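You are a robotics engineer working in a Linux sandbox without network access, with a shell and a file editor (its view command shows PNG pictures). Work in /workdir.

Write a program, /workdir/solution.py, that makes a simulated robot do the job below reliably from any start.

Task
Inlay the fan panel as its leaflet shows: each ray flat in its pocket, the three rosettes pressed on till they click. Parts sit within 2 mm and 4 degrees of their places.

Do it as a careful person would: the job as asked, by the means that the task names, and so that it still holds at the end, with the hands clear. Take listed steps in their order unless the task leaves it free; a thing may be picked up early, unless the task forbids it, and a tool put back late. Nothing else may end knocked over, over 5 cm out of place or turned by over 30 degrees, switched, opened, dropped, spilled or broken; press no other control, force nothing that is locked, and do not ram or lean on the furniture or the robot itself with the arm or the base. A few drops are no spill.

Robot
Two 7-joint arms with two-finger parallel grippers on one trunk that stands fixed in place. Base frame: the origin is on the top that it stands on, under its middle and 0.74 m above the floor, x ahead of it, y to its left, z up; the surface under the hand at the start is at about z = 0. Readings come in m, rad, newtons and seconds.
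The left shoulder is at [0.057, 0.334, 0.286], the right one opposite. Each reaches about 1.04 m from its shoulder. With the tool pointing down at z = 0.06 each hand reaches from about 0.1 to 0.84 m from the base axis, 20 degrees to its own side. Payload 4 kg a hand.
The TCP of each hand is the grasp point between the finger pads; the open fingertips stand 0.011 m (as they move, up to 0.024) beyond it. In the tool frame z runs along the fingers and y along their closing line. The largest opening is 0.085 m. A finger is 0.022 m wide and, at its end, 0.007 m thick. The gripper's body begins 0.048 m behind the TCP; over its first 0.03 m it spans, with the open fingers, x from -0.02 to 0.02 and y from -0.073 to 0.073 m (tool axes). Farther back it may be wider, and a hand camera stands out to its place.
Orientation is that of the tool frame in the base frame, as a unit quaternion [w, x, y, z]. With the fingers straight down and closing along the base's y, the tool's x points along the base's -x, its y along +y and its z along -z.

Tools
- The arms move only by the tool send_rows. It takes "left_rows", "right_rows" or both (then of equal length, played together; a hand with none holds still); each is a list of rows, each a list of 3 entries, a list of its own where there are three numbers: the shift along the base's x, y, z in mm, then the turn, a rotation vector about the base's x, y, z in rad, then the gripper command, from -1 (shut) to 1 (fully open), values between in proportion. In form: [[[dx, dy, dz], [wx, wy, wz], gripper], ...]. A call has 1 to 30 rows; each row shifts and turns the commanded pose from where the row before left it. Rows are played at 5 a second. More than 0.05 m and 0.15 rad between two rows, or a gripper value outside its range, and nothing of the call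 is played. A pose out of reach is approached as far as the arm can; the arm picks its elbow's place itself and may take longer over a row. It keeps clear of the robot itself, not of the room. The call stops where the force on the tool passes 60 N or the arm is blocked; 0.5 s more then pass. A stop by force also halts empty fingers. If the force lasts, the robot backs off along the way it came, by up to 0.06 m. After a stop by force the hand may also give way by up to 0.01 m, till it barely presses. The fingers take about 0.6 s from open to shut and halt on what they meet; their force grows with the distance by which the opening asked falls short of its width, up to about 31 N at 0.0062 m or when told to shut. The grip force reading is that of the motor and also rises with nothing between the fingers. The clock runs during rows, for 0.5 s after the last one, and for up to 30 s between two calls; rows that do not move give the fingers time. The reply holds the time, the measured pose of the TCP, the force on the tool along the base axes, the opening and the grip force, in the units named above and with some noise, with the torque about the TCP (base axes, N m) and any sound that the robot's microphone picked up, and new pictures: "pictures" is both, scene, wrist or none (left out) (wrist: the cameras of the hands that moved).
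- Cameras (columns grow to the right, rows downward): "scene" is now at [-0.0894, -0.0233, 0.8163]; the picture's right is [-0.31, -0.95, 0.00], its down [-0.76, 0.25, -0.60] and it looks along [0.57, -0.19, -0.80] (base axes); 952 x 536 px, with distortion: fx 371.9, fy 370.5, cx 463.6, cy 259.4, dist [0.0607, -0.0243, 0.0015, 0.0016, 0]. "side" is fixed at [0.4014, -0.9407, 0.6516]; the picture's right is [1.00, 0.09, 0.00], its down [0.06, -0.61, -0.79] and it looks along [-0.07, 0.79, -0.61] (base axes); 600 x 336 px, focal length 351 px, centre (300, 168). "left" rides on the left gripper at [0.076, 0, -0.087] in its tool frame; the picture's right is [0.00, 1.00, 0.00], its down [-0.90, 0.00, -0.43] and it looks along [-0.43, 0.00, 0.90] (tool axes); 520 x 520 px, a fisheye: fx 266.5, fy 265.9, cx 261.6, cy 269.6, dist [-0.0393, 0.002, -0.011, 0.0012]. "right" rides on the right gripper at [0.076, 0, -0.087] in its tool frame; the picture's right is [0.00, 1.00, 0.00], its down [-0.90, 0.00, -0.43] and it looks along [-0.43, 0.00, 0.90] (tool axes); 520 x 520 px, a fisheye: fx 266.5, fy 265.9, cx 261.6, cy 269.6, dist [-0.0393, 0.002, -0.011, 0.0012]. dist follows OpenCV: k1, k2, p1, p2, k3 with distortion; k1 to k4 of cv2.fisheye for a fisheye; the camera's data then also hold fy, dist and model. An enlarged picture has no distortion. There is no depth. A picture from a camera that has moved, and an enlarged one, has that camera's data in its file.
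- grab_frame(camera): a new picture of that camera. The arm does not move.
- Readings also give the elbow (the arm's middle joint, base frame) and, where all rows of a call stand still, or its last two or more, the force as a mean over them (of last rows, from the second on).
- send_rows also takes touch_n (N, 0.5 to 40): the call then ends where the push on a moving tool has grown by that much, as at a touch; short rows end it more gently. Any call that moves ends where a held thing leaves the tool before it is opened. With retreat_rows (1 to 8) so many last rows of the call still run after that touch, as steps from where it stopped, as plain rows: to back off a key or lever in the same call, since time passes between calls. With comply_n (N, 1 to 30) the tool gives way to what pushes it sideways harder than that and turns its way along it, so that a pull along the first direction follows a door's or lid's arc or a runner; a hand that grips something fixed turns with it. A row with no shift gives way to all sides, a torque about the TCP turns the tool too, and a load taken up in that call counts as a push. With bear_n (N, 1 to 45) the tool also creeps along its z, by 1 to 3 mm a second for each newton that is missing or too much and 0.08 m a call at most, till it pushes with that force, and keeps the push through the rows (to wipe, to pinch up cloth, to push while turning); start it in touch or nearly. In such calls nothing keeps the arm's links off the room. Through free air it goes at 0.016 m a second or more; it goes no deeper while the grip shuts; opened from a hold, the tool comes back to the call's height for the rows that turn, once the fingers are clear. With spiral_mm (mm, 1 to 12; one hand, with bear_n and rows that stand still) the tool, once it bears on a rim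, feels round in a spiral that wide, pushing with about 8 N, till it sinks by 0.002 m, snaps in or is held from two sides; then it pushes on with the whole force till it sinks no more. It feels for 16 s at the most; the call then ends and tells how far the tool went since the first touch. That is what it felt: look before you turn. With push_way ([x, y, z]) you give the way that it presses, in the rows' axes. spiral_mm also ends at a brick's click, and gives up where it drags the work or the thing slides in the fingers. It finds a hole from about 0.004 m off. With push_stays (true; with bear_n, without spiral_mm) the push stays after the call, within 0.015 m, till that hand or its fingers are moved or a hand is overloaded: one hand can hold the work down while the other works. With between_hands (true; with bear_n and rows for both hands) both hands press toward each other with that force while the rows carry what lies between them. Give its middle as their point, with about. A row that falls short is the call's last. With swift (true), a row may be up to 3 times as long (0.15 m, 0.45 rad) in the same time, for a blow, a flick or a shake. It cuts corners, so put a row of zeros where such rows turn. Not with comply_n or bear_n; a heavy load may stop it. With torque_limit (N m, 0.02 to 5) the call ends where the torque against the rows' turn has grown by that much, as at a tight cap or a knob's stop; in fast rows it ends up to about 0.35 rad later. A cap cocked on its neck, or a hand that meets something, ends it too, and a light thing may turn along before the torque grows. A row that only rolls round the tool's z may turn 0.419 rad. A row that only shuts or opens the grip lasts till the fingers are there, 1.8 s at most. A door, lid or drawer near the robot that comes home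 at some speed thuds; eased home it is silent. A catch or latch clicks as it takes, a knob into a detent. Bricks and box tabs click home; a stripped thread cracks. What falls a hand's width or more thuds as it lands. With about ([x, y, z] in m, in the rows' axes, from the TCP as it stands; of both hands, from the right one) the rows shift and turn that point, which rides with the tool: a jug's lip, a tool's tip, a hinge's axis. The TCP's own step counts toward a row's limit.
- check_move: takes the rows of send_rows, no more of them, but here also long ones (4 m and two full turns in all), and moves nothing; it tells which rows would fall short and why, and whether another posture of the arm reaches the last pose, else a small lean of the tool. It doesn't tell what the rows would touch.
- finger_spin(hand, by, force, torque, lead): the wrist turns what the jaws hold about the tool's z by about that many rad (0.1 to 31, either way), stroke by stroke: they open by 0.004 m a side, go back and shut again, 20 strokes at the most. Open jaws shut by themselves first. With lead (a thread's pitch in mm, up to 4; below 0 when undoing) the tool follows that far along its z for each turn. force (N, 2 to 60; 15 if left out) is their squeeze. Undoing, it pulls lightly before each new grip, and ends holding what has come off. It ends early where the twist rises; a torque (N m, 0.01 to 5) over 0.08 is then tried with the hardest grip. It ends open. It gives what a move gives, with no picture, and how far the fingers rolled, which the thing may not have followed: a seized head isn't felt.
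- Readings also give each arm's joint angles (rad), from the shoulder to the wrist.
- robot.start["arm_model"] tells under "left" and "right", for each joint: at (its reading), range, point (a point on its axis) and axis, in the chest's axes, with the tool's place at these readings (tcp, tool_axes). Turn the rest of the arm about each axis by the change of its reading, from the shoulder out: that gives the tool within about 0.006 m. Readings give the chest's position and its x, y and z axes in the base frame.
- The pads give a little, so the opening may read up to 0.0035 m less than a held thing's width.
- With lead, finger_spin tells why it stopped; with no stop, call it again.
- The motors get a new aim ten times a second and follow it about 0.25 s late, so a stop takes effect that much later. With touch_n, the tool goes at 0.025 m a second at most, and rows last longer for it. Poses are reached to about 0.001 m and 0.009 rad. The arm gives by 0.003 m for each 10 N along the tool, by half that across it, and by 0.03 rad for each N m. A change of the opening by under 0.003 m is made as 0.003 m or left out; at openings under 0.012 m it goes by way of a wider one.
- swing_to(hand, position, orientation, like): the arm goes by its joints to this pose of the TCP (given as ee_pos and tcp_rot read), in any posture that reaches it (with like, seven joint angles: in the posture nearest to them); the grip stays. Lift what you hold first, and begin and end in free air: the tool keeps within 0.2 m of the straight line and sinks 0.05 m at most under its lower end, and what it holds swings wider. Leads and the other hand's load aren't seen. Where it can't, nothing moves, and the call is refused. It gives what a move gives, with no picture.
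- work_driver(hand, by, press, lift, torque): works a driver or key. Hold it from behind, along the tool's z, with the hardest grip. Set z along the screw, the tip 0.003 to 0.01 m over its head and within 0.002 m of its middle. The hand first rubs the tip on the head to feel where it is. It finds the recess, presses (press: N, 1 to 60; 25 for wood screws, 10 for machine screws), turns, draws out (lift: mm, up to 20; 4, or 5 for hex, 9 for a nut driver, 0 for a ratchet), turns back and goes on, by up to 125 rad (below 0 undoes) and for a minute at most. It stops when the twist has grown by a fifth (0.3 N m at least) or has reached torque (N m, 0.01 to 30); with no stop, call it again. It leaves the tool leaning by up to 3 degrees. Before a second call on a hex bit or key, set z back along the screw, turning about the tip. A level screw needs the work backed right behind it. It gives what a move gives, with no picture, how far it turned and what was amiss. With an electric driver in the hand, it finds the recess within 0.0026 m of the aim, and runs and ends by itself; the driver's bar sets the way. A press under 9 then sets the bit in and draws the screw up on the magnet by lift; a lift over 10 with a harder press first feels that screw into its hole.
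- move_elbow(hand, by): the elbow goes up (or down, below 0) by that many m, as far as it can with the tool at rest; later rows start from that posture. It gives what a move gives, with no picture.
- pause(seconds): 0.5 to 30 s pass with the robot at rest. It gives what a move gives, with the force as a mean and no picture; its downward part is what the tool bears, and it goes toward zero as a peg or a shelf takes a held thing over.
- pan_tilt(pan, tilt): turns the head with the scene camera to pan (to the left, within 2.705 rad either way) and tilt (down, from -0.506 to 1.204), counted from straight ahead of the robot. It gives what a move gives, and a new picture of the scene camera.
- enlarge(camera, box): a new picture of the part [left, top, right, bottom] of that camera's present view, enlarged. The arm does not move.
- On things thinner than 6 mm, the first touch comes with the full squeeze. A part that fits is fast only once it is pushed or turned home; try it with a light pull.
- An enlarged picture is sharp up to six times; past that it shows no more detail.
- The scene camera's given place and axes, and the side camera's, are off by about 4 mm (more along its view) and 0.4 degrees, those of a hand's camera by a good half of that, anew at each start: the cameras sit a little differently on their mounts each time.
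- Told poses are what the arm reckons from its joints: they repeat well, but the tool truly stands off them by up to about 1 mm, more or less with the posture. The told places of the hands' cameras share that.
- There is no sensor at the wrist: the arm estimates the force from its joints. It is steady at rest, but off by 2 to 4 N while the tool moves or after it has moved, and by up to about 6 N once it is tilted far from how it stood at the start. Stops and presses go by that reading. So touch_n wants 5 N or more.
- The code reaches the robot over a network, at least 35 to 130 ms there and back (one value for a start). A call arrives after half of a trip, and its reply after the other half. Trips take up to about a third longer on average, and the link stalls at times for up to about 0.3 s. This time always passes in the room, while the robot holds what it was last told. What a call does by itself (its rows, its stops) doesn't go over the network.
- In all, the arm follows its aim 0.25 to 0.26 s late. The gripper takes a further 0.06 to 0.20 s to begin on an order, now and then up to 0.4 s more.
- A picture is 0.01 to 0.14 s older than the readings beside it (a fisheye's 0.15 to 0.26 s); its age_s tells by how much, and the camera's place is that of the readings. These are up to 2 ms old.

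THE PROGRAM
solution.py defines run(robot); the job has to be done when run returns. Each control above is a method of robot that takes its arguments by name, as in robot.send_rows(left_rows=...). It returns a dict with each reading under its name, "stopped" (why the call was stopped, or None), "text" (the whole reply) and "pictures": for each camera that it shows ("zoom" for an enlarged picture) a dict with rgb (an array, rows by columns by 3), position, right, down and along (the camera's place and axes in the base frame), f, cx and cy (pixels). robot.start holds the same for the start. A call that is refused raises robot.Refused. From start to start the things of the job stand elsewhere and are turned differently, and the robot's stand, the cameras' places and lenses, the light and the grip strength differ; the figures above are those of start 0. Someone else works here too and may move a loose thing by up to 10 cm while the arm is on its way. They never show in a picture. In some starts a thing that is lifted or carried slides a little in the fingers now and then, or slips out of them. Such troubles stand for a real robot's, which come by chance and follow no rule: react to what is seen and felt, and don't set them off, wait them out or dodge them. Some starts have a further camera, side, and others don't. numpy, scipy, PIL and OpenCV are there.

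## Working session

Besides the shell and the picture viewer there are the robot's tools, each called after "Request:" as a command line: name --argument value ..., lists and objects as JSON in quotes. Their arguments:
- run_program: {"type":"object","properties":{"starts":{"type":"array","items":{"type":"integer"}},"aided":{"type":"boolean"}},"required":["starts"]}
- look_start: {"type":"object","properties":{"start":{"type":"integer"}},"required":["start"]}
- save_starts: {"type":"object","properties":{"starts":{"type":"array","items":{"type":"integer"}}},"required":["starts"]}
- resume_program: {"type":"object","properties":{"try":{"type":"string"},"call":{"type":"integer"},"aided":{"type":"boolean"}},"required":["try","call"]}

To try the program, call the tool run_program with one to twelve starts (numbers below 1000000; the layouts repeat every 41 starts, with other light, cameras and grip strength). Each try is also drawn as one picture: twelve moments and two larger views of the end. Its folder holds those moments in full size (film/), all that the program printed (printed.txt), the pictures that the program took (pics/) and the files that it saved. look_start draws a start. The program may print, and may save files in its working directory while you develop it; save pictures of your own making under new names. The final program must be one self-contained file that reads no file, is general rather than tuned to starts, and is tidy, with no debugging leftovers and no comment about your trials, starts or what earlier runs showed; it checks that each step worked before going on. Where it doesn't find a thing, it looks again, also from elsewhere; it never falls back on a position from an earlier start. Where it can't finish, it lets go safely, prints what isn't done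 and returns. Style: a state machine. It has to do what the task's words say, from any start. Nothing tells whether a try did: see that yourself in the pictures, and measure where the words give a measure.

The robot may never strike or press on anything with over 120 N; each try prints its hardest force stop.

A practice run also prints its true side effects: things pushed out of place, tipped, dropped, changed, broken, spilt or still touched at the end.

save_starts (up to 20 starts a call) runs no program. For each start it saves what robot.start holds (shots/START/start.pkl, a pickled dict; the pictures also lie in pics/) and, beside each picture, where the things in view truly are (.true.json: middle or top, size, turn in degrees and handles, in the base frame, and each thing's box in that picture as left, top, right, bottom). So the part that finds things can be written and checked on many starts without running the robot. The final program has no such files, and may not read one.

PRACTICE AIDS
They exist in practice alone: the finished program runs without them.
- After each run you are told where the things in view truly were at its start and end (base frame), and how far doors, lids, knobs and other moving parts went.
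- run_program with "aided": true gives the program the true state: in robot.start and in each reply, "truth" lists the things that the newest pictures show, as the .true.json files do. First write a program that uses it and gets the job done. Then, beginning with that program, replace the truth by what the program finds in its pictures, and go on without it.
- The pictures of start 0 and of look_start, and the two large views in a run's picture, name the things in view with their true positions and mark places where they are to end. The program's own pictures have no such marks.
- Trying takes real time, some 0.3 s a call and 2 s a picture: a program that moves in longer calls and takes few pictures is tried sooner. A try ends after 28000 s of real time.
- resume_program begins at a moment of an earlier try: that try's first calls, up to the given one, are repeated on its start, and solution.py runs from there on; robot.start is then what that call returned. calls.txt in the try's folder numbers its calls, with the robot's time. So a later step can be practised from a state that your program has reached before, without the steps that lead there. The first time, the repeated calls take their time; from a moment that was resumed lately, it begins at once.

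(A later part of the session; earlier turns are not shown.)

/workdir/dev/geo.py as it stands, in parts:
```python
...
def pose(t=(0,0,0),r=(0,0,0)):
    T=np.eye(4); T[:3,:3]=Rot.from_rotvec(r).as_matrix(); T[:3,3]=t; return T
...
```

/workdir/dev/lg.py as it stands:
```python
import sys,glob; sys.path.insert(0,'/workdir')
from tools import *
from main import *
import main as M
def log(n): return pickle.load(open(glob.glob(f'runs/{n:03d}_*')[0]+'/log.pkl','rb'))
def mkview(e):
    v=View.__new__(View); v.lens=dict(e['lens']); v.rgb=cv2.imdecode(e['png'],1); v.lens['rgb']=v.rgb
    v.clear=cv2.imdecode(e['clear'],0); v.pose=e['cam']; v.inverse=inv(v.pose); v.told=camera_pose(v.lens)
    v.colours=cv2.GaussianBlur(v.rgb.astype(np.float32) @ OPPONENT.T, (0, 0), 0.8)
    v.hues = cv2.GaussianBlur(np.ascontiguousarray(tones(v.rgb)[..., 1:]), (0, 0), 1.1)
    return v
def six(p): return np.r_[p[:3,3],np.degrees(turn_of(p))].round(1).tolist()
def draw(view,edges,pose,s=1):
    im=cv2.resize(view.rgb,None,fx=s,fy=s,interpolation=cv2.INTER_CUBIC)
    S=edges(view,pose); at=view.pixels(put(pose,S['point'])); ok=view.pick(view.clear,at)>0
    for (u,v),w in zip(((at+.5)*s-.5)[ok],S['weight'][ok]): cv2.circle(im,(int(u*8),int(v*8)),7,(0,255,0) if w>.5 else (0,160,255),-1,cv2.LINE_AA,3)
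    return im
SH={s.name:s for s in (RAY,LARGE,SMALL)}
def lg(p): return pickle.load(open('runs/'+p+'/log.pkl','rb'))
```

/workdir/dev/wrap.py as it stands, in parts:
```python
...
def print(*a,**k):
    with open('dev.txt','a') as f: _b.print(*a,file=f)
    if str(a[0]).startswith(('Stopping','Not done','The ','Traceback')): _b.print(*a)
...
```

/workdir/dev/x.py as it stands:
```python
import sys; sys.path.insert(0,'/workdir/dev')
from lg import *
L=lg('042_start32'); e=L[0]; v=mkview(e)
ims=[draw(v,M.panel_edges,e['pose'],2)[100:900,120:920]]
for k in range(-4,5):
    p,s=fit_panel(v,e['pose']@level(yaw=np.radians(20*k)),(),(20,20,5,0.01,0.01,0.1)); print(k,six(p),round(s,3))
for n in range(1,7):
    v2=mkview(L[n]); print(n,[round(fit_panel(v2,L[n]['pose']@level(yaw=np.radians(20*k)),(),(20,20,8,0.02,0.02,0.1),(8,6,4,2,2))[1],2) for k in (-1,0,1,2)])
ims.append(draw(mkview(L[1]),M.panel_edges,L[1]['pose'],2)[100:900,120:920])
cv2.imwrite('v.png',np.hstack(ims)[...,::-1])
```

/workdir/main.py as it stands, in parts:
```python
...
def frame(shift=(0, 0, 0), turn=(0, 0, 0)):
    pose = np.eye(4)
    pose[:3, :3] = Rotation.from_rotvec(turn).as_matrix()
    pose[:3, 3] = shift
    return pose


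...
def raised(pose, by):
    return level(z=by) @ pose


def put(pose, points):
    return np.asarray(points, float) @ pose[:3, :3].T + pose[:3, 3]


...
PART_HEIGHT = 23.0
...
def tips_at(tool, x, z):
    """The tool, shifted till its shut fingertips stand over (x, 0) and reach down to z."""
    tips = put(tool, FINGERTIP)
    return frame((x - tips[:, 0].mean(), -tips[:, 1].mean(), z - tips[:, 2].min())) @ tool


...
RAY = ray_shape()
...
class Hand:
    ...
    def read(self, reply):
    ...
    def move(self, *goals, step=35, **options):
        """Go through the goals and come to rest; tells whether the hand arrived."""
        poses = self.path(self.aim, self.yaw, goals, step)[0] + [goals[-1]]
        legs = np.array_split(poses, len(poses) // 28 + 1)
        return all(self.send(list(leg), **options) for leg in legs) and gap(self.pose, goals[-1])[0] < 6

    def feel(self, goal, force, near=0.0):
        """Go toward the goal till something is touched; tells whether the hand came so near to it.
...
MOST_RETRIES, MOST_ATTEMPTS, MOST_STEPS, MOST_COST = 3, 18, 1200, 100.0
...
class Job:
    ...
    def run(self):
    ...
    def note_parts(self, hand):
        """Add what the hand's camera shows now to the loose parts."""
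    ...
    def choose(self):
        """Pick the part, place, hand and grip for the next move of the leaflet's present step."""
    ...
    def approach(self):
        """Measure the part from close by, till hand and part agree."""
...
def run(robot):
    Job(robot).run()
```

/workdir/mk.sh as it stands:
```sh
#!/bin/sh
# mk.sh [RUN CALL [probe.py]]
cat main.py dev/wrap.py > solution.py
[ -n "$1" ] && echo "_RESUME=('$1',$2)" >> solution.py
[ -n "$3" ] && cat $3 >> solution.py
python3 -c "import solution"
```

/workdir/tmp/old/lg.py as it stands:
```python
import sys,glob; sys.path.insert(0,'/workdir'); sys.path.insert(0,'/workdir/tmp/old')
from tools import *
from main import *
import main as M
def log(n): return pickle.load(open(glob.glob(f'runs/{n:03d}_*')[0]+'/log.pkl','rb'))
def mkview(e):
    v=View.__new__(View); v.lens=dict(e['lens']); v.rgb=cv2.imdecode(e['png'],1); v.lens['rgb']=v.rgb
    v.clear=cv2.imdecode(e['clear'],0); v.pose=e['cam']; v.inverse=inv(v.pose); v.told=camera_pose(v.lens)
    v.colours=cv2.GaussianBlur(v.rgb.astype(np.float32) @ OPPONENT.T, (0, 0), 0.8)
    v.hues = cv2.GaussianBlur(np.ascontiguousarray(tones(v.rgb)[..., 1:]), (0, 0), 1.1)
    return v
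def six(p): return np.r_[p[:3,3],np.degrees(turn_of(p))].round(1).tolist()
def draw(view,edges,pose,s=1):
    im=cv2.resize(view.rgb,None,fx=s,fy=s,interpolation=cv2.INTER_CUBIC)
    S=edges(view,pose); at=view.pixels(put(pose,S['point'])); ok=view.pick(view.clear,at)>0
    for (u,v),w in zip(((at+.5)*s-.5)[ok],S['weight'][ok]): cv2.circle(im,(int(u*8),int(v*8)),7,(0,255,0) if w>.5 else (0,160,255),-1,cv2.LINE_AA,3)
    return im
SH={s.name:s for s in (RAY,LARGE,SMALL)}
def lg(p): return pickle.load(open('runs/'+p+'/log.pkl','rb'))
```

View /workdir/v.png

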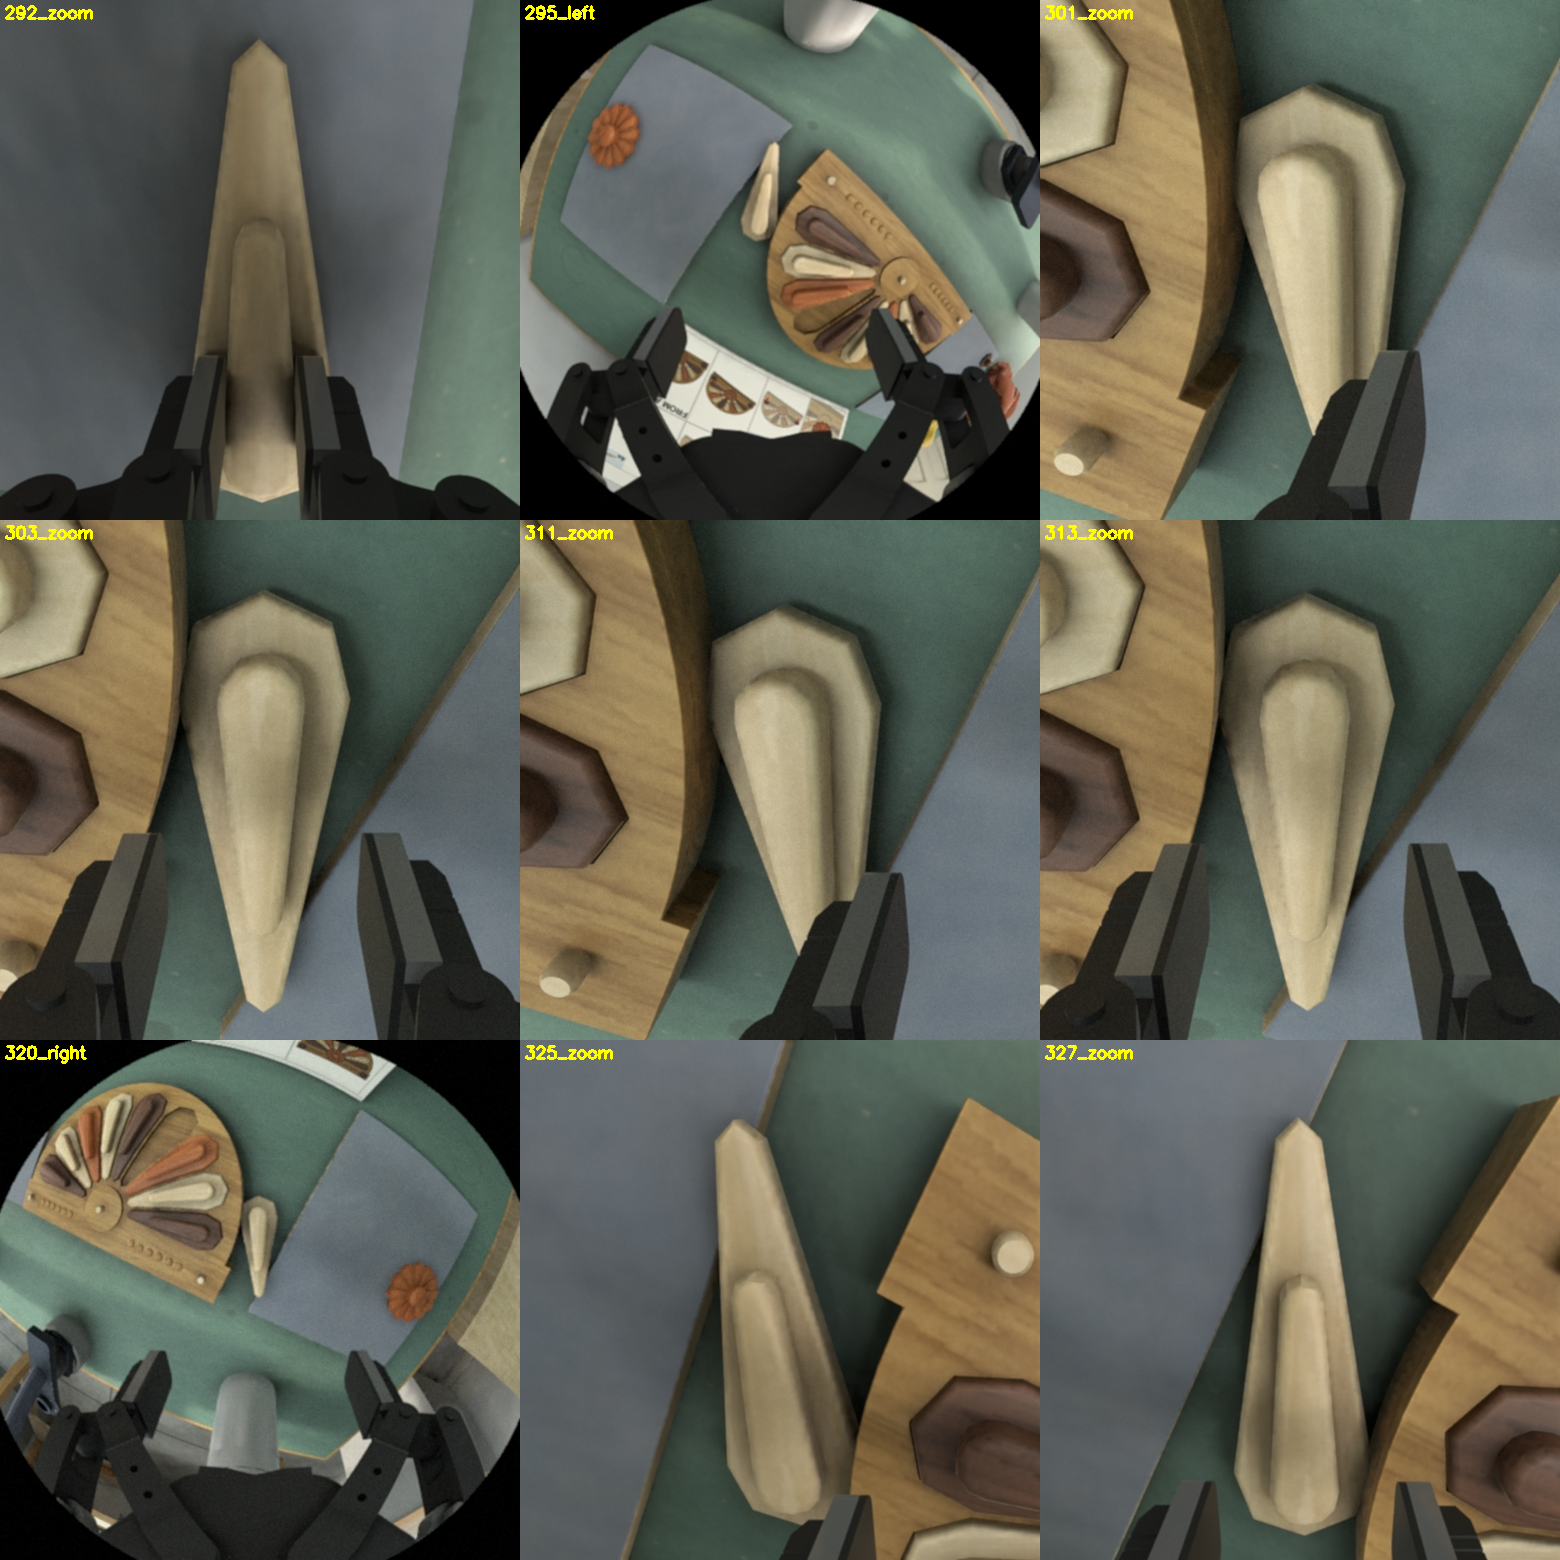

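```bash
cd /workdir; cat dev/wrap.py; echo ------; cat dev/p_drop.py; echo -----; cat dev/anom2.py
```

```text
# ---- development only
import pickle as _pk, time as _tm, traceback as _tb
_LOG=[]; _STATE=['']
import builtins as _b
def print(*a,**k):
    with open('dev.txt','a') as f: _b.print(*a,file=f)
    if str(a[0]).startswith(('Stopping','Not done','The ','Traceback')): _b.print(*a)
def _draw(view,edges,pose,label):
    im=view.rgb.copy(); im[view.clear==0]=(im[view.clear==0]*0.8).astype(np.uint8)+np.array([0,0,40],np.uint8)
    if pose is not None:
        s=edges(view,pose); at=view.pixels(put(pose,s['point'] if s.dtype.names else s)); ok=view.pick(view.clear,at)>0
        for u,v in at[ok]: cv2.circle(im,(int(u*8),int(v*8)),6,(0,255,0),-1,cv2.LINE_AA,3)
    cv2.putText(im,label,(5,20),0,0.6,(255,255,0),2)
    return im
def _note(kind,view,edges,guess,pose,support):
    n=len(_LOG); cv2.imwrite(f'fit_{n:03d}_{_STATE[0]}.jpg',_draw(view,edges,pose,f'{n} {_STATE[0]} {kind} {support:.2f}')[...,::-1],[1,88])
    lens={k:v for k,v in view.lens.items() if k!='rgb'}
    _LOG.append(dict(kind=kind,state=_STATE[0],png=cv2.imencode('.png',view.rgb)[1],clear=cv2.imencode('.png',view.clear)[1],lens=lens,cam=view.pose,guess=guess,pose=pose,support=support,hand=view._hand))
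    return n
_vi=View.__init__
def _vinit(s,picture,hand):
    _vi(s,picture,hand); s._hand=dict(name=hand.name,pose=hand.pose.copy(),opening=hand.opening,error=hand.camera_error,oak=hand.oak,truth=hand.reply.get('truth'))
View.__init__=_vinit
def _six(p): return np.r_[p[:3,3],np.degrees(turn_of(p))].round(1).tolist()
_fp=fit_part
def fit_part(views,shape,guess,spread):
    pose,sup=_fp(views,shape,guess,spread); view=views[-1]
    tr=[t for t in view._hand['truth'] or [] if shape.name in t['name'] and norm(1000*np.array(t['centre'])-put(pose,(0,0,11.5)))<15]
    if tr: print('        truth-est',(1000*np.array(tr[0]['centre'])-put(pose,(0,0,11.5))).round(1),'yaw',tr[0]['yaw'],'tilt',tr[0]['tilt'])
    n=_note(shape.name,view,shape.edges,guess,pose,sup)
    print(f'    #{n} {shape.name} sup {sup:.2f} moved',_six(inv(guess)@pose),'at',pose[:3,3].round(1),'yaw %.1f tilt %.1f'%(np.degrees(yaw_of(pose)),np.degrees(tilt_of(pose))),'w %.1f'%view._hand['opening'])
    return pose,sup
_fl=fit_panel
_quiet=[False]
def fit_panel(view,guess,inlaid=(),*a,**k):
    pose,sup=_fl(view,guess,inlaid,*a,**k)
    if _quiet[0]: return pose,sup
    n=_note('panel',view,partial(panel_edges,inlaid=inlaid),guess,pose,sup); _LOG[-1]['inlaid']=[p.name for p in inlaid]
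    print(f'    #{n} panel sup {sup:.2f}',_six(pose))
    return pose,sup
_fnd=find_panel
def find_panel(view,inlaid):
    _quiet[0]=True; pose=_fnd(view,inlaid); _quiet[0]=False
    n=_note('findpanel',view,partial(panel_edges,inlaid=inlaid),None,pose,0); print(f'    #{n} find panel',None if pose is None else _six(pose))
    return pose
_mv=Hand.move
def _move(s,*goals,**k):
    ok=_mv(s,*goals,**k)
    if not ok or _STATE[0] in('lay_in','press_on','press_flat'): print('      move',ok,(s.pose-goals[-1])[:3,3].round(1),np.degrees(turn_of(s.pose@inv(goals[-1]))).round(1), '' if ok else ('to',goals[-1][:3,3].round(),s.reply[s.name+'_joint angles']))
    return ok
Hand.move=_move
_fps=find_parts
def find_parts(view,kinds,oak,*a):
    parts=_fps(view,kinds,oak,*a)
    n=_note('wide',view,lambda v,p:np.vstack([np.zeros((1,3))]+[put(q.pose,q.shape.edges(v,q.pose)['point']) for q in parts]),None,np.eye(4),0)
    print(f'    #{n} parts',[(q.wood[0]+q.shape.name[0],*q.pose[:2,3].round().astype(int).tolist(),round(float(q.support),2)) for q in parts])
    return parts
_wa=wood_at
def wood_at(view,shape,pose,oak):
    w=_wa(view,shape,pose,oak)
    if view.lens.get('model')!='fisheye':
        spots=np.vstack([layers((shape.outline*share,10)) for share in (0.2,0.35,0.5,0.65,0.8)]); px=view.pixels(put(pose,spots))
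        c,r=np.rint(px[view.pick(view.clear,px)>0]).astype(int).T
        if len(c): print('      tone',w,(tones(np.median(view.rgb[r,c],0))-oak).round(2))
    return w
_ff=fan_fits
def fan_fits(view,guess,inlaid,*o):
    q=_quiet[0]; _quiet[0]=True; fits=_ff(view,guess,inlaid,*o); _quiet[0]=q
    if not q: n=_note('panel',view,partial(panel_edges,inlaid=inlaid),guess,*fits[0]); _LOG[-1]['inlaid']=[]
    print('      fan',_six(fits[0][0]),[round(float(f[1]),2) for f in fits[:3]]); return fits
_am=amiss
def amiss(view,place,panel,oak):
    seen=tones(view.median(view.rgb,place.shape.face(panel@place.pose)))-oak; a=_am(view,place,panel,oak)
    print('      amiss',a,place.name,'%.1f'%(unlikeness(seen,place.wood)-min(unlikeness(seen,o) for o in (*WOODS,'oak','shaded oak') if o!=place.wood))); return a
_cal=calibrate
def calibrate(s):
    e,p,m=_cal(s); print('    calib',np.r_[e[:3,3],np.degrees(turn_of(e))].round(2),_six(p),round(m,2)); return e,p,m
_send=Hand.send
def _snd(s,rows,**k):
    ok=_send(s,rows,**k); r=s.reply
    if not ok or k or r.get('heard') or 'out of reach' in r['text']: print('    send',s.name[0],k,'->',r['stopped'] and r['stopped'][:110],s.pose[:3,3].round(1),'F',np.round(r[s.name+'_wrist_force'],1),{a:b for a,b in r.items() if 'sound' in a or 'heard' in a})
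    if 'out of reach' in r['text'] or 'spiral_mm' in k: print('     ',[x for x in r['text'].split(chr(10)) if not x.startswith(('left_','right_','chest','head','t:','truth'))])
    return ok
Hand.send=_snd
def _wrap(name):
    f=getattr(Job,name)
    def g(s,*a,**k):
        _STATE[0]=name; p=s.plan
        if _CALLS[0] not in _SNAP:
            buf=_io.BytesIO(); _P(buf).dump({k:v for k,v in s.__dict__.items() if not callable(v)}); _SNAP[_CALLS[0]]=(name,buf.getvalue())
        print(f'[{max(h.reply["t"] for h in s.hands):.0f} c{_CALLS[0]}] {name}',(f'{p.hand.name} {p.place.name} cost {p.cost:.0f} from {p.part.pose[:3,3].round()} lean {np.degrees(norm(Hand.split(p.pick)[0])):.0f}' if name=='approach' else f'leaflet {s.leaflet}' if name=='survey' else ''),flush=True)
        return f(s,*a,**k)
    g.__name__=name; setattr(Job,name,g)
import inspect as _in
_src=None
for _n in list(Job.__dict__)[list(Job.__dict__).index('find_panel'):]:
    if callable(Job.__dict__[_n]) and not _n.startswith('_') and _n!='lower': _wrap(_n)
import io as _io
_CALLS=[0]; _SNAP={}; _RESUME=None; _probe=None
class _Counted:
    def __init__(s,robot): s._r=robot; s.start=robot.start; s.Refused=robot.Refused
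    def __getattr__(s,name):
        f=getattr(s._r,name)
        def g(**k):
            r=f(**k); _CALLS[0]+=1; return r
        return g
class _P(_pk.Pickler):
    def persistent_id(s,o):
        if isinstance(o,Shape): return ('shape',o.name)
        if isinstance(o,View): return ('view',0)
        if isinstance(o,_Counted): return ('robot',0)
        if isinstance(o,type) and o in (Hand,Part,Place,Plan): return ('class',o.__name__)
        if isinstance(o,np.ndarray) and o.ndim==3: return ('img',o.shape)
class _U(_pk.Unpickler):
    def persistent_load(s,p):
        return {'shape':lambda n:{x.name:x for x in (RAY,LARGE,SMALL)}[n],'robot':lambda n:s.robot,'view':lambda n:None,'class':lambda n:globals()[n],'img':lambda n:np.zeros(n,np.uint8)}[p[0]](p[1])
def run(robot):
    robot=_Counted(robot)
    try:
        if _RESUME:
            name,data=_pk.load(open(f'/workdir/runs/{_RESUME[0]}/snaps.pkl','rb'))[_RESUME[1]]; _CALLS[0]=_RESUME[1]
            u=_U(_io.BytesIO(data)); u.robot=robot; job=Job.__new__(Job); job.__dict__.update(u.load()); job.robot=robot; job.find_panel=getattr(job,name)
        else: job=Job(robot)
        if _probe: _probe(job)
        else: job.run()
        print('PANEL',_six(job.panel))
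    except Exception: print(_tb.format_exc())
    finally: _pk.dump(_LOG,open('log.pkl','wb')); _pk.dump(_SNAP,open('snaps.pkl','wb'))
------

def _probe(job):
    rng=np.random.default_rng(int(abs(job.hands[0].pose[0,3])*10))
    carry=job.carry; done=set()
    def dropping():
        plan=job.plan; hand=plan.hand
        if plan.place.name in done: return carry()
        done.add(plan.place.name)
        home=plan.home(job.panel); goal=raised(home,CARRY_Z-home[2,3])@plan.grip
        goals=job.way(hand,hand.pose,hand.yaw,goal,min(max(hand.pose[2,3],goal[2,3]),130),job.load(plan))
        poses=hand.path(hand.aim,hand.yaw,goals,35)[0]
        k=int(rng.integers(2,len(poses)+1)); poses=poses[:k]
        if len(poses)>20: hand.send(poses[:-3]); poses=poses[-3:]
        rows=hand.rows(poses+[poses[-1]]*2)
        for r in rows[-4:]: r[2]=0.0
        hand.read(job.robot.send_rows(**{hand.name+'_rows':rows})); hand.aim=hand.pose
        hand.open_to(0)
        print('DROP',plan.place.name,'at',plan.held[:3,3].round(),'in panel',put(inv(job.panel),plan.held[:3,3]).round())
        return job.lost
    job.carry=dropping
    job.run()
-----
import sys,re,glob
# states off the plain path, with counts
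for r in sorted(sum((glob.glob(f'/workdir/runs/{a}*') for a in sys.argv[1:]),[])):
    t=open(r+'/dev.txt').read(); st=re.findall(r'^\[\d+ c(\d+)\] (\w+)',t,re.M)
    odd=[f'{n}@{c}' for c,n in st if n in('look_around','retry','lost','refind_panel','true_up','put_back','tip','turn_over')]
    print(r.split('/')[-1],'survey',sum(n=='survey' for c,n in st),'approach',sum(n=='approach' for c,n in st),'spiral',t.count("'spiral_mm'"),'reach',t.count('out of reach'),'drop',t.count('left the tool'),'snap',','.join(re.findall(r"'bear_n': (\d+).*snap",t)),*odd,*re.findall(r'^(?:Stopping|Not done|Traceback).*',t,re.M))
```

```bash
cd /workdir; ./mk.sh
```

```text
(no output)
```

Request:
run_program --starts '[217]' --aided true

```text
start 217: the program ran to its end; ended at 592 s after 413 calls; force stops 0; side effects: none; picture: runs/054_start217/film.png
truly, at the start (base frame, m): fan panel middle [0.316, -0.037, 0.021], turned -91.0 degrees; walnut ray middle [0.355, 0.24, 0.021], turned -90.0 degrees; lime ray middle [0.245, -0.333, 0.021], turned 90.0 degrees; cherry ray middle [0.227, 0.245, 0.021], turned 80.0 degrees; lime ray middle [0.415, 0.24, 0.021], turned 90.0 degrees; walnut ray middle [0.385, -0.333, 0.021], turned 90.0 degrees; lime ray middle [0.496, -0.354, 0.021], turned -2.0 degrees; cherry ray middle [0.315, -0.333, 0.021], turned -90.0 degrees; lime ray middle [0.295, 0.24, 0.021], turned 90.0 degrees; walnut ray middle [0.475, 0.24, 0.021], turned -90.0 degrees; large rosette middle [0.335, -0.462, 0.02], turned -3.0 degrees; small rosette middle [0.237, 0.358, 0.02], turned 52.0 degrees; small rosette middle [0.355, 0.348, 0.02], turned -59.0 degrees; fan panel leaflet middle [0.62, -0.05, 0.133], turned -90.0 degrees; ray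 board middle [0.355, 0.285, 0.005], turned -90.0 degrees; duster middle [0.557, 0.492, 0.018], its own corners [[0.616, 0.549, 0.003], [0.659, 0.472, 0.007], [0.42, 0.44, 0.001], [0.588, 0.565, 0.009]], 31% lying open
truly, at the end (base frame, m): fan panel middle [0.316, -0.037, 0.021], turned -91.0 degrees; walnut ray middle [0.27, -0.134, 0.032], turned -81.0 degrees; lime ray middle [0.348, -0.072, 0.032], turned -21.0 degrees; cherry ray middle [0.333, 0.027, 0.032], turned 39.0 degrees; lime ray middle [0.35, -0.004, 0.032], turned 19.0 degrees; walnut ray middle [0.355, -0.038, 0.032], turned -1.0 degrees; lime ray middle [0.303, -0.123, 0.032], turned -61.0 degrees; cherry ray middle [0.33, -0.102, 0.032], turned -42.0 degrees; lime ray middle [0.307, 0.05, 0.032], turned 58.0 degrees; walnut ray middle [0.275, 0.062, 0.032], turned 78.0 degrees; large rosette middle [0.255, -0.036, 0.043], turned -1.0 degrees; small rosette middle [0.224, -0.193, 0.039], turned 134.0 degrees; small rosette middle [0.232, 0.123, 0.039], turned -46.0 degrees; orange t-shirt middle [0.291, 0.527, 0.043], its own corners (two of the hem, then the upper outer ends) [[0.3, 0.433, 0.004], [0.274, 0.537, 0.002], [0.419, 0.447, 0.011], [0.225, 0.462, 0.001]], the middle of its top edge [0.324, 0.637, 0.004], 12% lying open; duster middle [0.557, 0.492, 0.018], its own corners [[0.616, 0.549, 0.003], [0.659, 0.472, 0.007], [0.42, 0.44, 0.001], [0.588, 0.565, 0.009]], 31% lying open; rosette board middle [0.355, -0.385, 0.005], turned -90.0 degrees
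The fan panel is inlaid.
```

```bash
cd /workdir; python3 dev/anom2.py 054; grep -n "^\[" runs/054_start217/dev.txt | tail -42 | head -30
cat > dev/p_217.py <<'E'

def _fix217(job):
    for h in job.hands:
        h.read(job.robot.start); h.aim=h.pose; h.shunned=[]; h.tried=[]; h.parked=h.name=='right'; h.grip=1.0
    for p in job.places:
        p.filled=p.shape is RAY and 'pocket 4' not in p.name; p.attempts=0
    job.holding=False; job.loose=[q for q in job.loose if q.shape is not RAY]
    job.note_parts(job.hands[1]); job.find_panel=job.choose
E
cat dev/p_217.py > dev/x.py; cat >> dev/x.py <<'E'
def _probe(job):
    global MOST_ATTEMPTS
    _fix217(job); MOST_ATTEMPTS=2
    job.run()
E
```

```text
054_start217 survey 1 approach 15 spiral 0 reach 0 drop 3 snap 26,22,26 lost@70 look_around@70 lost@136 look_around@136 lost@248 look_around@248 retry@317 true_up@337
336:[398 c266] lay_in 
341:[407 c272] press_flat 
346:[410 c275] tick_off 
347:[410 c275] choose 
348:[418 c278] approach left lime ray in pocket 4 cost 22 from [ 245. -332.    7.] lean 0
354:[427 c284] grasp 
358:[432 c288] carry 
361:[436 c290] align 
366:[438 c294] lay_in 
371:[445 c299] press_flat 
376:[449 c302] tick_off 
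377:[449 c302] inspect 
389:[450 c304] choose 
390:[458 c307] approach right large rosette cost 0 from [ 335. -462.    7.] lean 0
394:[461 c310] grasp 
398:[466 c314] carry 
401:[470 c316] align 
403:[470 c317] retry 
404:[472 c318] carry 
407:[473 c320] align 
412:[475 c324] press_on 
421:[491 c335] check 
425:[491 c337] true_up 
438:[506 c352] check 
442:[506 c354] tick_off 
443:[506 c354] choose 
444:[514 c357] approach left left small rosette cost 21 from [357. 349.   5.] lean 0
448:[516 c360] grasp 
452:[522 c364] carry 
455:[525 c366] align 
```

```bash
cd /workdir; ./mk.sh 054_start217 275 dev/x.py
```

```text
(no output)
```

Request:
resume_program --try "053_start217" --call 258 --aided true

```text
start 217: the program ran to its end; ended at 444 s after 27 calls; force stops 0; side effects: none; picture: runs/055_start217/film.png
truly, at the start (base frame, m): fan panel middle [0.316, -0.037, 0.021], turned -91.0 degrees; walnut ray middle [0.355, 0.24, 0.021], turned -90.0 degrees; lime ray middle [0.245, -0.333, 0.021], turned 90.0 degrees; cherry ray middle [0.227, 0.245, 0.021], turned 80.0 degrees; lime ray middle [0.415, 0.24, 0.021], turned 90.0 degrees; walnut ray middle [0.385, -0.333, 0.021], turned 90.0 degrees; lime ray middle [0.496, -0.354, 0.021], turned -2.0 degrees; cherry ray middle [0.315, -0.333, 0.021], turned -90.0 degrees; lime ray middle [0.295, 0.24, 0.021], turned 90.0 degrees; walnut ray middle [0.475, 0.24, 0.021], turned -90.0 degrees; large rosette middle [0.335, -0.462, 0.02], turned -3.0 degrees; small rosette middle [0.237, 0.358, 0.02], turned 52.0 degrees; small rosette middle [0.355, 0.348, 0.02], turned -59.0 degrees; fan panel leaflet middle [0.62, -0.05, 0.133], turned -90.0 degrees; ray board middle [0.355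, 0.285, 0.005], turned -90.0 degrees; duster middle [0.557, 0.492, 0.018], its own corners [[0.616, 0.549, 0.003], [0.659, 0.472, 0.007], [0.42, 0.44, 0.001], [0.588, 0.565, 0.009]], 31% lying open
truly, at the end (base frame, m): fan panel middle [0.316, -0.037, 0.021], turned -91.0 degrees; walnut ray middle [0.354, -0.038, 0.032], turned -1.0 degrees; lime ray middle [0.285, -0.239, 0.017], turned 27.0 degrees; cherry ray middle [0.332, 0.027, 0.032], turned 39.0 degrees; lime ray middle [0.307, 0.05, 0.032], turned 59.0 degrees; walnut ray middle [0.269, -0.134, 0.032], turned -81.0 degrees; lime ray middle [0.302, -0.123, 0.032], turned -61.0 degrees; cherry ray middle [0.33, -0.101, 0.032], turned -41.0 degrees; lime ray middle [0.349, -0.004, 0.032], turned 19.0 degrees; walnut ray middle [0.274, 0.062, 0.032], turned 79.0 degrees; large rosette middle [0.335, -0.462, 0.02], turned -3.0 degrees; small rosette middle [0.237, 0.358, 0.02], turned 52.0 degrees; small rosette middle [0.355, 0.348, 0.02], turned -59.0 degrees; orange t-shirt middle [0.291, 0.527, 0.043], its own corners (two of the hem, then the upper outer ends) [[0.3, 0.433, 0.004], [0.274, 0.537, 0.002], [0.419, 0.447, 0.011], [0.225, 0.462, 0.001]], the middle of its top edge [0.324, 0.637, 0.004], 12% lying open; duster middle [0.557, 0.492, 0.018], its own corners [[0.616, 0.549, 0.003], [0.659, 0.472, 0.007], [0.42, 0.44, 0.001], [0.588, 0.565, 0.009]], 31% lying open; rosette board middle [0.355, -0.385, 0.005], turned -90.0 degrees
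Stopping: the lime ray in pocket 4 won't go home
Not done: lime ray in pocket 4, large rosette, right small rosette, left small rosette
```

```bash
cd /workdir; cat runs/055_start217/dev.txt | cut -c1-260
```

```text
    #0 parts [('lr', 285, -240, 0.87), ('cl', 339, -465, 0.99)]
[398 c276] choose 
[406 c279] approach right lime ray in pocket 4 cost 6 from [ 285. -240.    4.] lean 0
        truth-est [ 0.1 -0.2  3.1] yaw 27.0 tilt 5
    #1 ray sup 0.71 moved [-0.1, 1.0, -1.5, -0.1, 0.1, -2.4] at [ 284.8 -238.8    2.4] yaw 24.7 tilt 0.1 w 38.1
        truth-est [-1.   0.7 -0.2] yaw 27.0 tilt 5
    #2 ray sup 0.96 moved [-0.5, -0.8, 1.9, -2.2, 5.1, 0.2] at [ 285.3 -240.5    5.8] yaw 27.2 tilt 5.6 w 38.1
        truth-est [-0.4  1.5 10.6] yaw 27.0 tilt 5
    #3 ray sup 0.98 moved [0.6, -2.1, 10.3, 41.4, -4.8, -2.1] at [ 286.  -239.6   17.8] yaw 27.2 tilt 174.2 w 38.1
        truth-est [ 0.2  0.7 10.6] yaw 27.0 tilt 5
    #4 ray sup 0.86 moved [1.2, 4.1, 8.8, -32.0, -8.5, 3.3] at [ 287.4 -241.    17.5] yaw 28.2 tilt 165.1 w 38.1
        truth-est [0.1 0.5 2.5] yaw 27.0 tilt 5
    #5 ray sup 0.68 moved [-0.6, 0.8, 2.6, -0.3, 0.0, -1.0] at [ 284.9 -239.6    3. ] yaw 26.2 tilt 0.3 w 38.1
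        truth-est [-0.4  0.5  0.7] yaw 27.0 tilt 5
    #6 ray sup 0.98 moved [-0.3, 0.4, -0.9, -0.1, -0.2, -0.2] at [ 284.8 -240.4    4.9] yaw 27.0 tilt 5.4 w 38.1
        truth-est [ 0.2  1.4 11.6] yaw 27.0 tilt 5
    #7 ray sup 0.99 moved [-0.1, -1.0, 7.9, 41.6, -4.6, -1.8] at [ 285.5 -239.5   16.8] yaw 27.0 tilt 174.7 w 38.1
        truth-est [ 0.6 -0.5 10.7] yaw 27.0 tilt 5
    #8 ray sup 0.83 moved [0.1, 1.5, 6.9, -25.9, -2.5, 2.5] at [ 286.6 -241.4   17.2] yaw 26.4 tilt 161.6 w 38.1
      tone lime [ 0.19 -0.13 -0.25]
[412 c284] grasp 
    send r {'touch_n': 8} -> stopped in row 3 (right hand): the force on the tool changed by as much as was asked; the commanded pose now l [ 304.3 -229.6   51.1] F [-1.  -0.9  2.3] {}
      move False [ 1.5 -0.1 11.4] [ 0.2  0.1 -0. ] ('to', array([ 303., -230.,   40.]), [0.047, 0.546, -0.511, 2.339, 0.649, 0.494, -0.635])
    send r {'touch_n': 8} -> stopped in row 2 (right hand): the force on the tool changed by as much as was asked; the commanded pose now l [ 303.9 -229.3   51.2] F [-1.5 -0.7  2.4] {}
      move False [ 1.1  0.2 11.5] [ 0.2  0.1 -0. ] ('to', array([ 303., -230.,   40.]), [0.047, 0.546, -0.511, 2.339, 0.648, 0.494, -0.634])
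[424 c289] approach right lime ray in pocket 4 cost 6 from [ 285. -240.    5.] lean 5
        truth-est [0.4 0.  3.3] yaw 27.0 tilt 5
    #9 ray sup 0.63 moved [-0.2, 1.0, 2.5, -0.1, 0.0, -2.3] at [ 284.6 -239.1    2.2] yaw 24.7 tilt 0.1 w 38.1
        truth-est [-0.7  1.  -0. ] yaw 27.0 tilt 5
    #10 ray sup 0.97 moved [-0.0, -0.5, 0.7, 0.1, 0.2, 0.2] at [ 285.  -240.8    5.6] yaw 27.2 tilt 5.5 w 38.1
        truth-est [-0.2  1.8 10.8] yaw 27.0 tilt 5
    #11 ray sup 0.97 moved [0.5, 0.7, 7.4, 41.1, -4.6, -2.1] at [ 285.8 -239.8   17.7] yaw 27.2 tilt 174.3 w 38.1
        truth-est [ 1.6  0.1 10.1] yaw 27.0 tilt 5
    #12 ray sup 0.88 moved [0.3, 1.0, 5.7, -25.8, -7.2, 3.9] at [ 286.4 -241.6   17.7] yaw 27.4 tilt 160.2 w 38.1
        truth-est [-0.   1.7  3.8] yaw 27.0 tilt 5
    #13 ray sup 0.58 moved [-0.7, -0.2, 1.5, 0.0, 0.0, 0.8] at [ 285.  -240.7    1.7] yaw 28.0 tilt 0.0 w 38.1
        truth-est [-0.1  0.7  1. ] yaw 27.0 tilt 5
    #14 ray sup 0.97 moved [-0.4, 0.6, -1.0, -0.0, 0.2, -0.3] at [ 284.3 -240.6    4.6] yaw 26.9 tilt 5.7 w 38.1
        truth-est [ 0.5  1.5 11.9] yaw 27.0 tilt 5
    #15 ray sup 0.98 moved [-0.0, -1.3, 7.8, 40.9, -4.8, -1.8] at [ 285.1 -239.5   16.6] yaw 27.0 tilt 174.1 w 38.1
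        truth-est [ 1.8  0.  13. ] yaw 27.0 tilt 5
    #16 ray sup 0.77 moved [-0.3, 2.5, 8.8, -28.2, -5.2, 3.5] at [ 285.7 -241.3   15. ] yaw 26.7 tilt 163.1 w 38.1
      tone lime [ 0.17 -0.12 -0.26]
[428 c294] tip 
    send r {'touch_n': 10} -> stopped in row 3 (right hand): the force on the tool changed by as much as was asked; the commanded pose now l [ 307.9 -237.3   50.8] F [ 0.5 -0.7  2.4] {}
      move False [-9.8 21.7 21.3] [0.2 0.  0.2] ('to', array([ 318., -259.,   30.]), [0.019, 0.55, -0.508, 2.335, 0.649, 0.499, -0.602])
[437 c297] look_around 
    #17 parts [('lr', 285, -239, 0.89), ('cl', 336, -465, 0.99)]
[439 c299] choose 
[444 c302] approach left lime ray in pocket 4 cost 8 from [ 285. -239.    7.] lean 0
Stopping: the lime ray in pocket 4 won't go home
Not done: lime ray in pocket 4, large rosette, right small rosette, left small rosette
PANEL [254.8, -35.0, -0.0, 0.0, 0.0, -91.2]
```

```bash
cd /workdir; cat dev/p_217.py > dev/x.py; cat >> dev/x.py <<'E'
def _tr(job,hand,label):
    r=job.robot.grab_frame(camera=hand.name)
    print(label,[(t['centre'],t['yaw'],t['tilt']) for t in r['truth'] if 'lime' in t['name'] and t['centre'][2]<0.028], hand.pose[:3,3].round(1), hand.push)
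def _probe(job):
    _fix217(job)
    job.choose(); job.approach()
    plan=job.plan; hand=plan.hand; part=plan.part
    touch=part.pose@tips_at(plan.grip,18,PART_HEIGHT)
    hand.grip=-1.0
    hand.move(raised(touch,12)); _tr(job,hand,'over')
    hand.feel(raised(touch,-5),6,near=6.7); _tr(job,hand,'touch')
    away=put(job.panel,(0,0,0))-touch[:3,3]; away[2]=0; away/=-norm(away)
    hand.move(frame(20*away)@hand.pose,step=4,bear_n=6,push_way=[0,0,-1]); _tr(job,hand,'dragged')
    hand.move(raised(hand.pose,45)); _tr(job,hand,'up')
    job.find_panel=job.look_around
    job.places=job.places[:9]
    job.run()
E
./mk.sh 054_start217 275 dev/x.py
```

```text
(no output)
```

Request:
resume_program --try "053_start217" --call 258 --aided true

```text
start 217: the program ran to its end; ended at 763 s after 221 calls; force stops 0; side effects: none; picture: runs/056_start217/film.png
truly, at the start (base frame, m): fan panel middle [0.316, -0.037, 0.021], turned -91.0 degrees; walnut ray middle [0.355, 0.24, 0.021], turned -90.0 degrees; lime ray middle [0.245, -0.333, 0.021], turned 90.0 degrees; cherry ray middle [0.227, 0.245, 0.021], turned 80.0 degrees; lime ray middle [0.415, 0.24, 0.021], turned 90.0 degrees; walnut ray middle [0.385, -0.333, 0.021], turned 90.0 degrees; lime ray middle [0.496, -0.354, 0.021], turned -2.0 degrees; cherry ray middle [0.315, -0.333, 0.021], turned -90.0 degrees; lime ray middle [0.295, 0.24, 0.021], turned 90.0 degrees; walnut ray middle [0.475, 0.24, 0.021], turned -90.0 degrees; large rosette middle [0.335, -0.462, 0.02], turned -3.0 degrees; small rosette middle [0.237, 0.358, 0.02], turned 52.0 degrees; small rosette middle [0.355, 0.348, 0.02], turned -59.0 degrees; fan panel leaflet middle [0.62, -0.05, 0.133], turned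 -90.0 degrees; ray board middle [0.355, 0.285, 0.005], turned -90.0 degrees; duster middle [0.557, 0.492, 0.018], its own corners [[0.616, 0.549, 0.003], [0.659, 0.472, 0.007], [0.42, 0.44, 0.001], [0.588, 0.565, 0.009]], 31% lying open
truly, at the end (base frame, m): fan panel middle [0.316, -0.037, 0.021], turned -91.0 degrees; walnut ray middle [0.354, -0.038, 0.032], turned -1.0 degrees; lime ray middle [0.347, -0.071, 0.032], turned -21.0 degrees; cherry ray middle [0.332, 0.027, 0.032], turned 39.0 degrees; lime ray middle [0.307, 0.05, 0.032], turned 59.0 degrees; walnut ray middle [0.269, -0.133, 0.032], turned -81.0 degrees; lime ray middle [0.302, -0.122, 0.032], turned -61.0 degrees; cherry ray middle [0.33, -0.101, 0.032], turned -41.0 degrees; lime ray middle [0.349, -0.003, 0.032], turned 19.0 degrees; walnut ray middle [0.274, 0.062, 0.032], turned 79.0 degrees; large rosette middle [0.335, -0.462, 0.02], turned -3.0 degrees; small rosette middle [0.237, 0.358, 0.02], turned 52.0 degrees; small rosette middle [0.355, 0.348, 0.02], turned -59.0 degrees; orange t-shirt middle [0.291, 0.527, 0.043], its own corners (two of the hem, then the upper outer ends) [[0.3, 0.433, 0.004], [0.274, 0.537, 0.002], [0.419, 0.447, 0.011], [0.225, 0.462, 0.001]], the middle of its top edge [0.324, 0.637, 0.004], 12% lying open; duster middle [0.557, 0.492, 0.018], its own corners [[0.616, 0.549, 0.003], [0.659, 0.472, 0.007], [0.42, 0.44, 0.001], [0.588, 0.565, 0.009]], 31% lying open; rosette board middle [0.355, -0.385, 0.005], turned -90.0 degrees
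The fan panel is inlaid.
```

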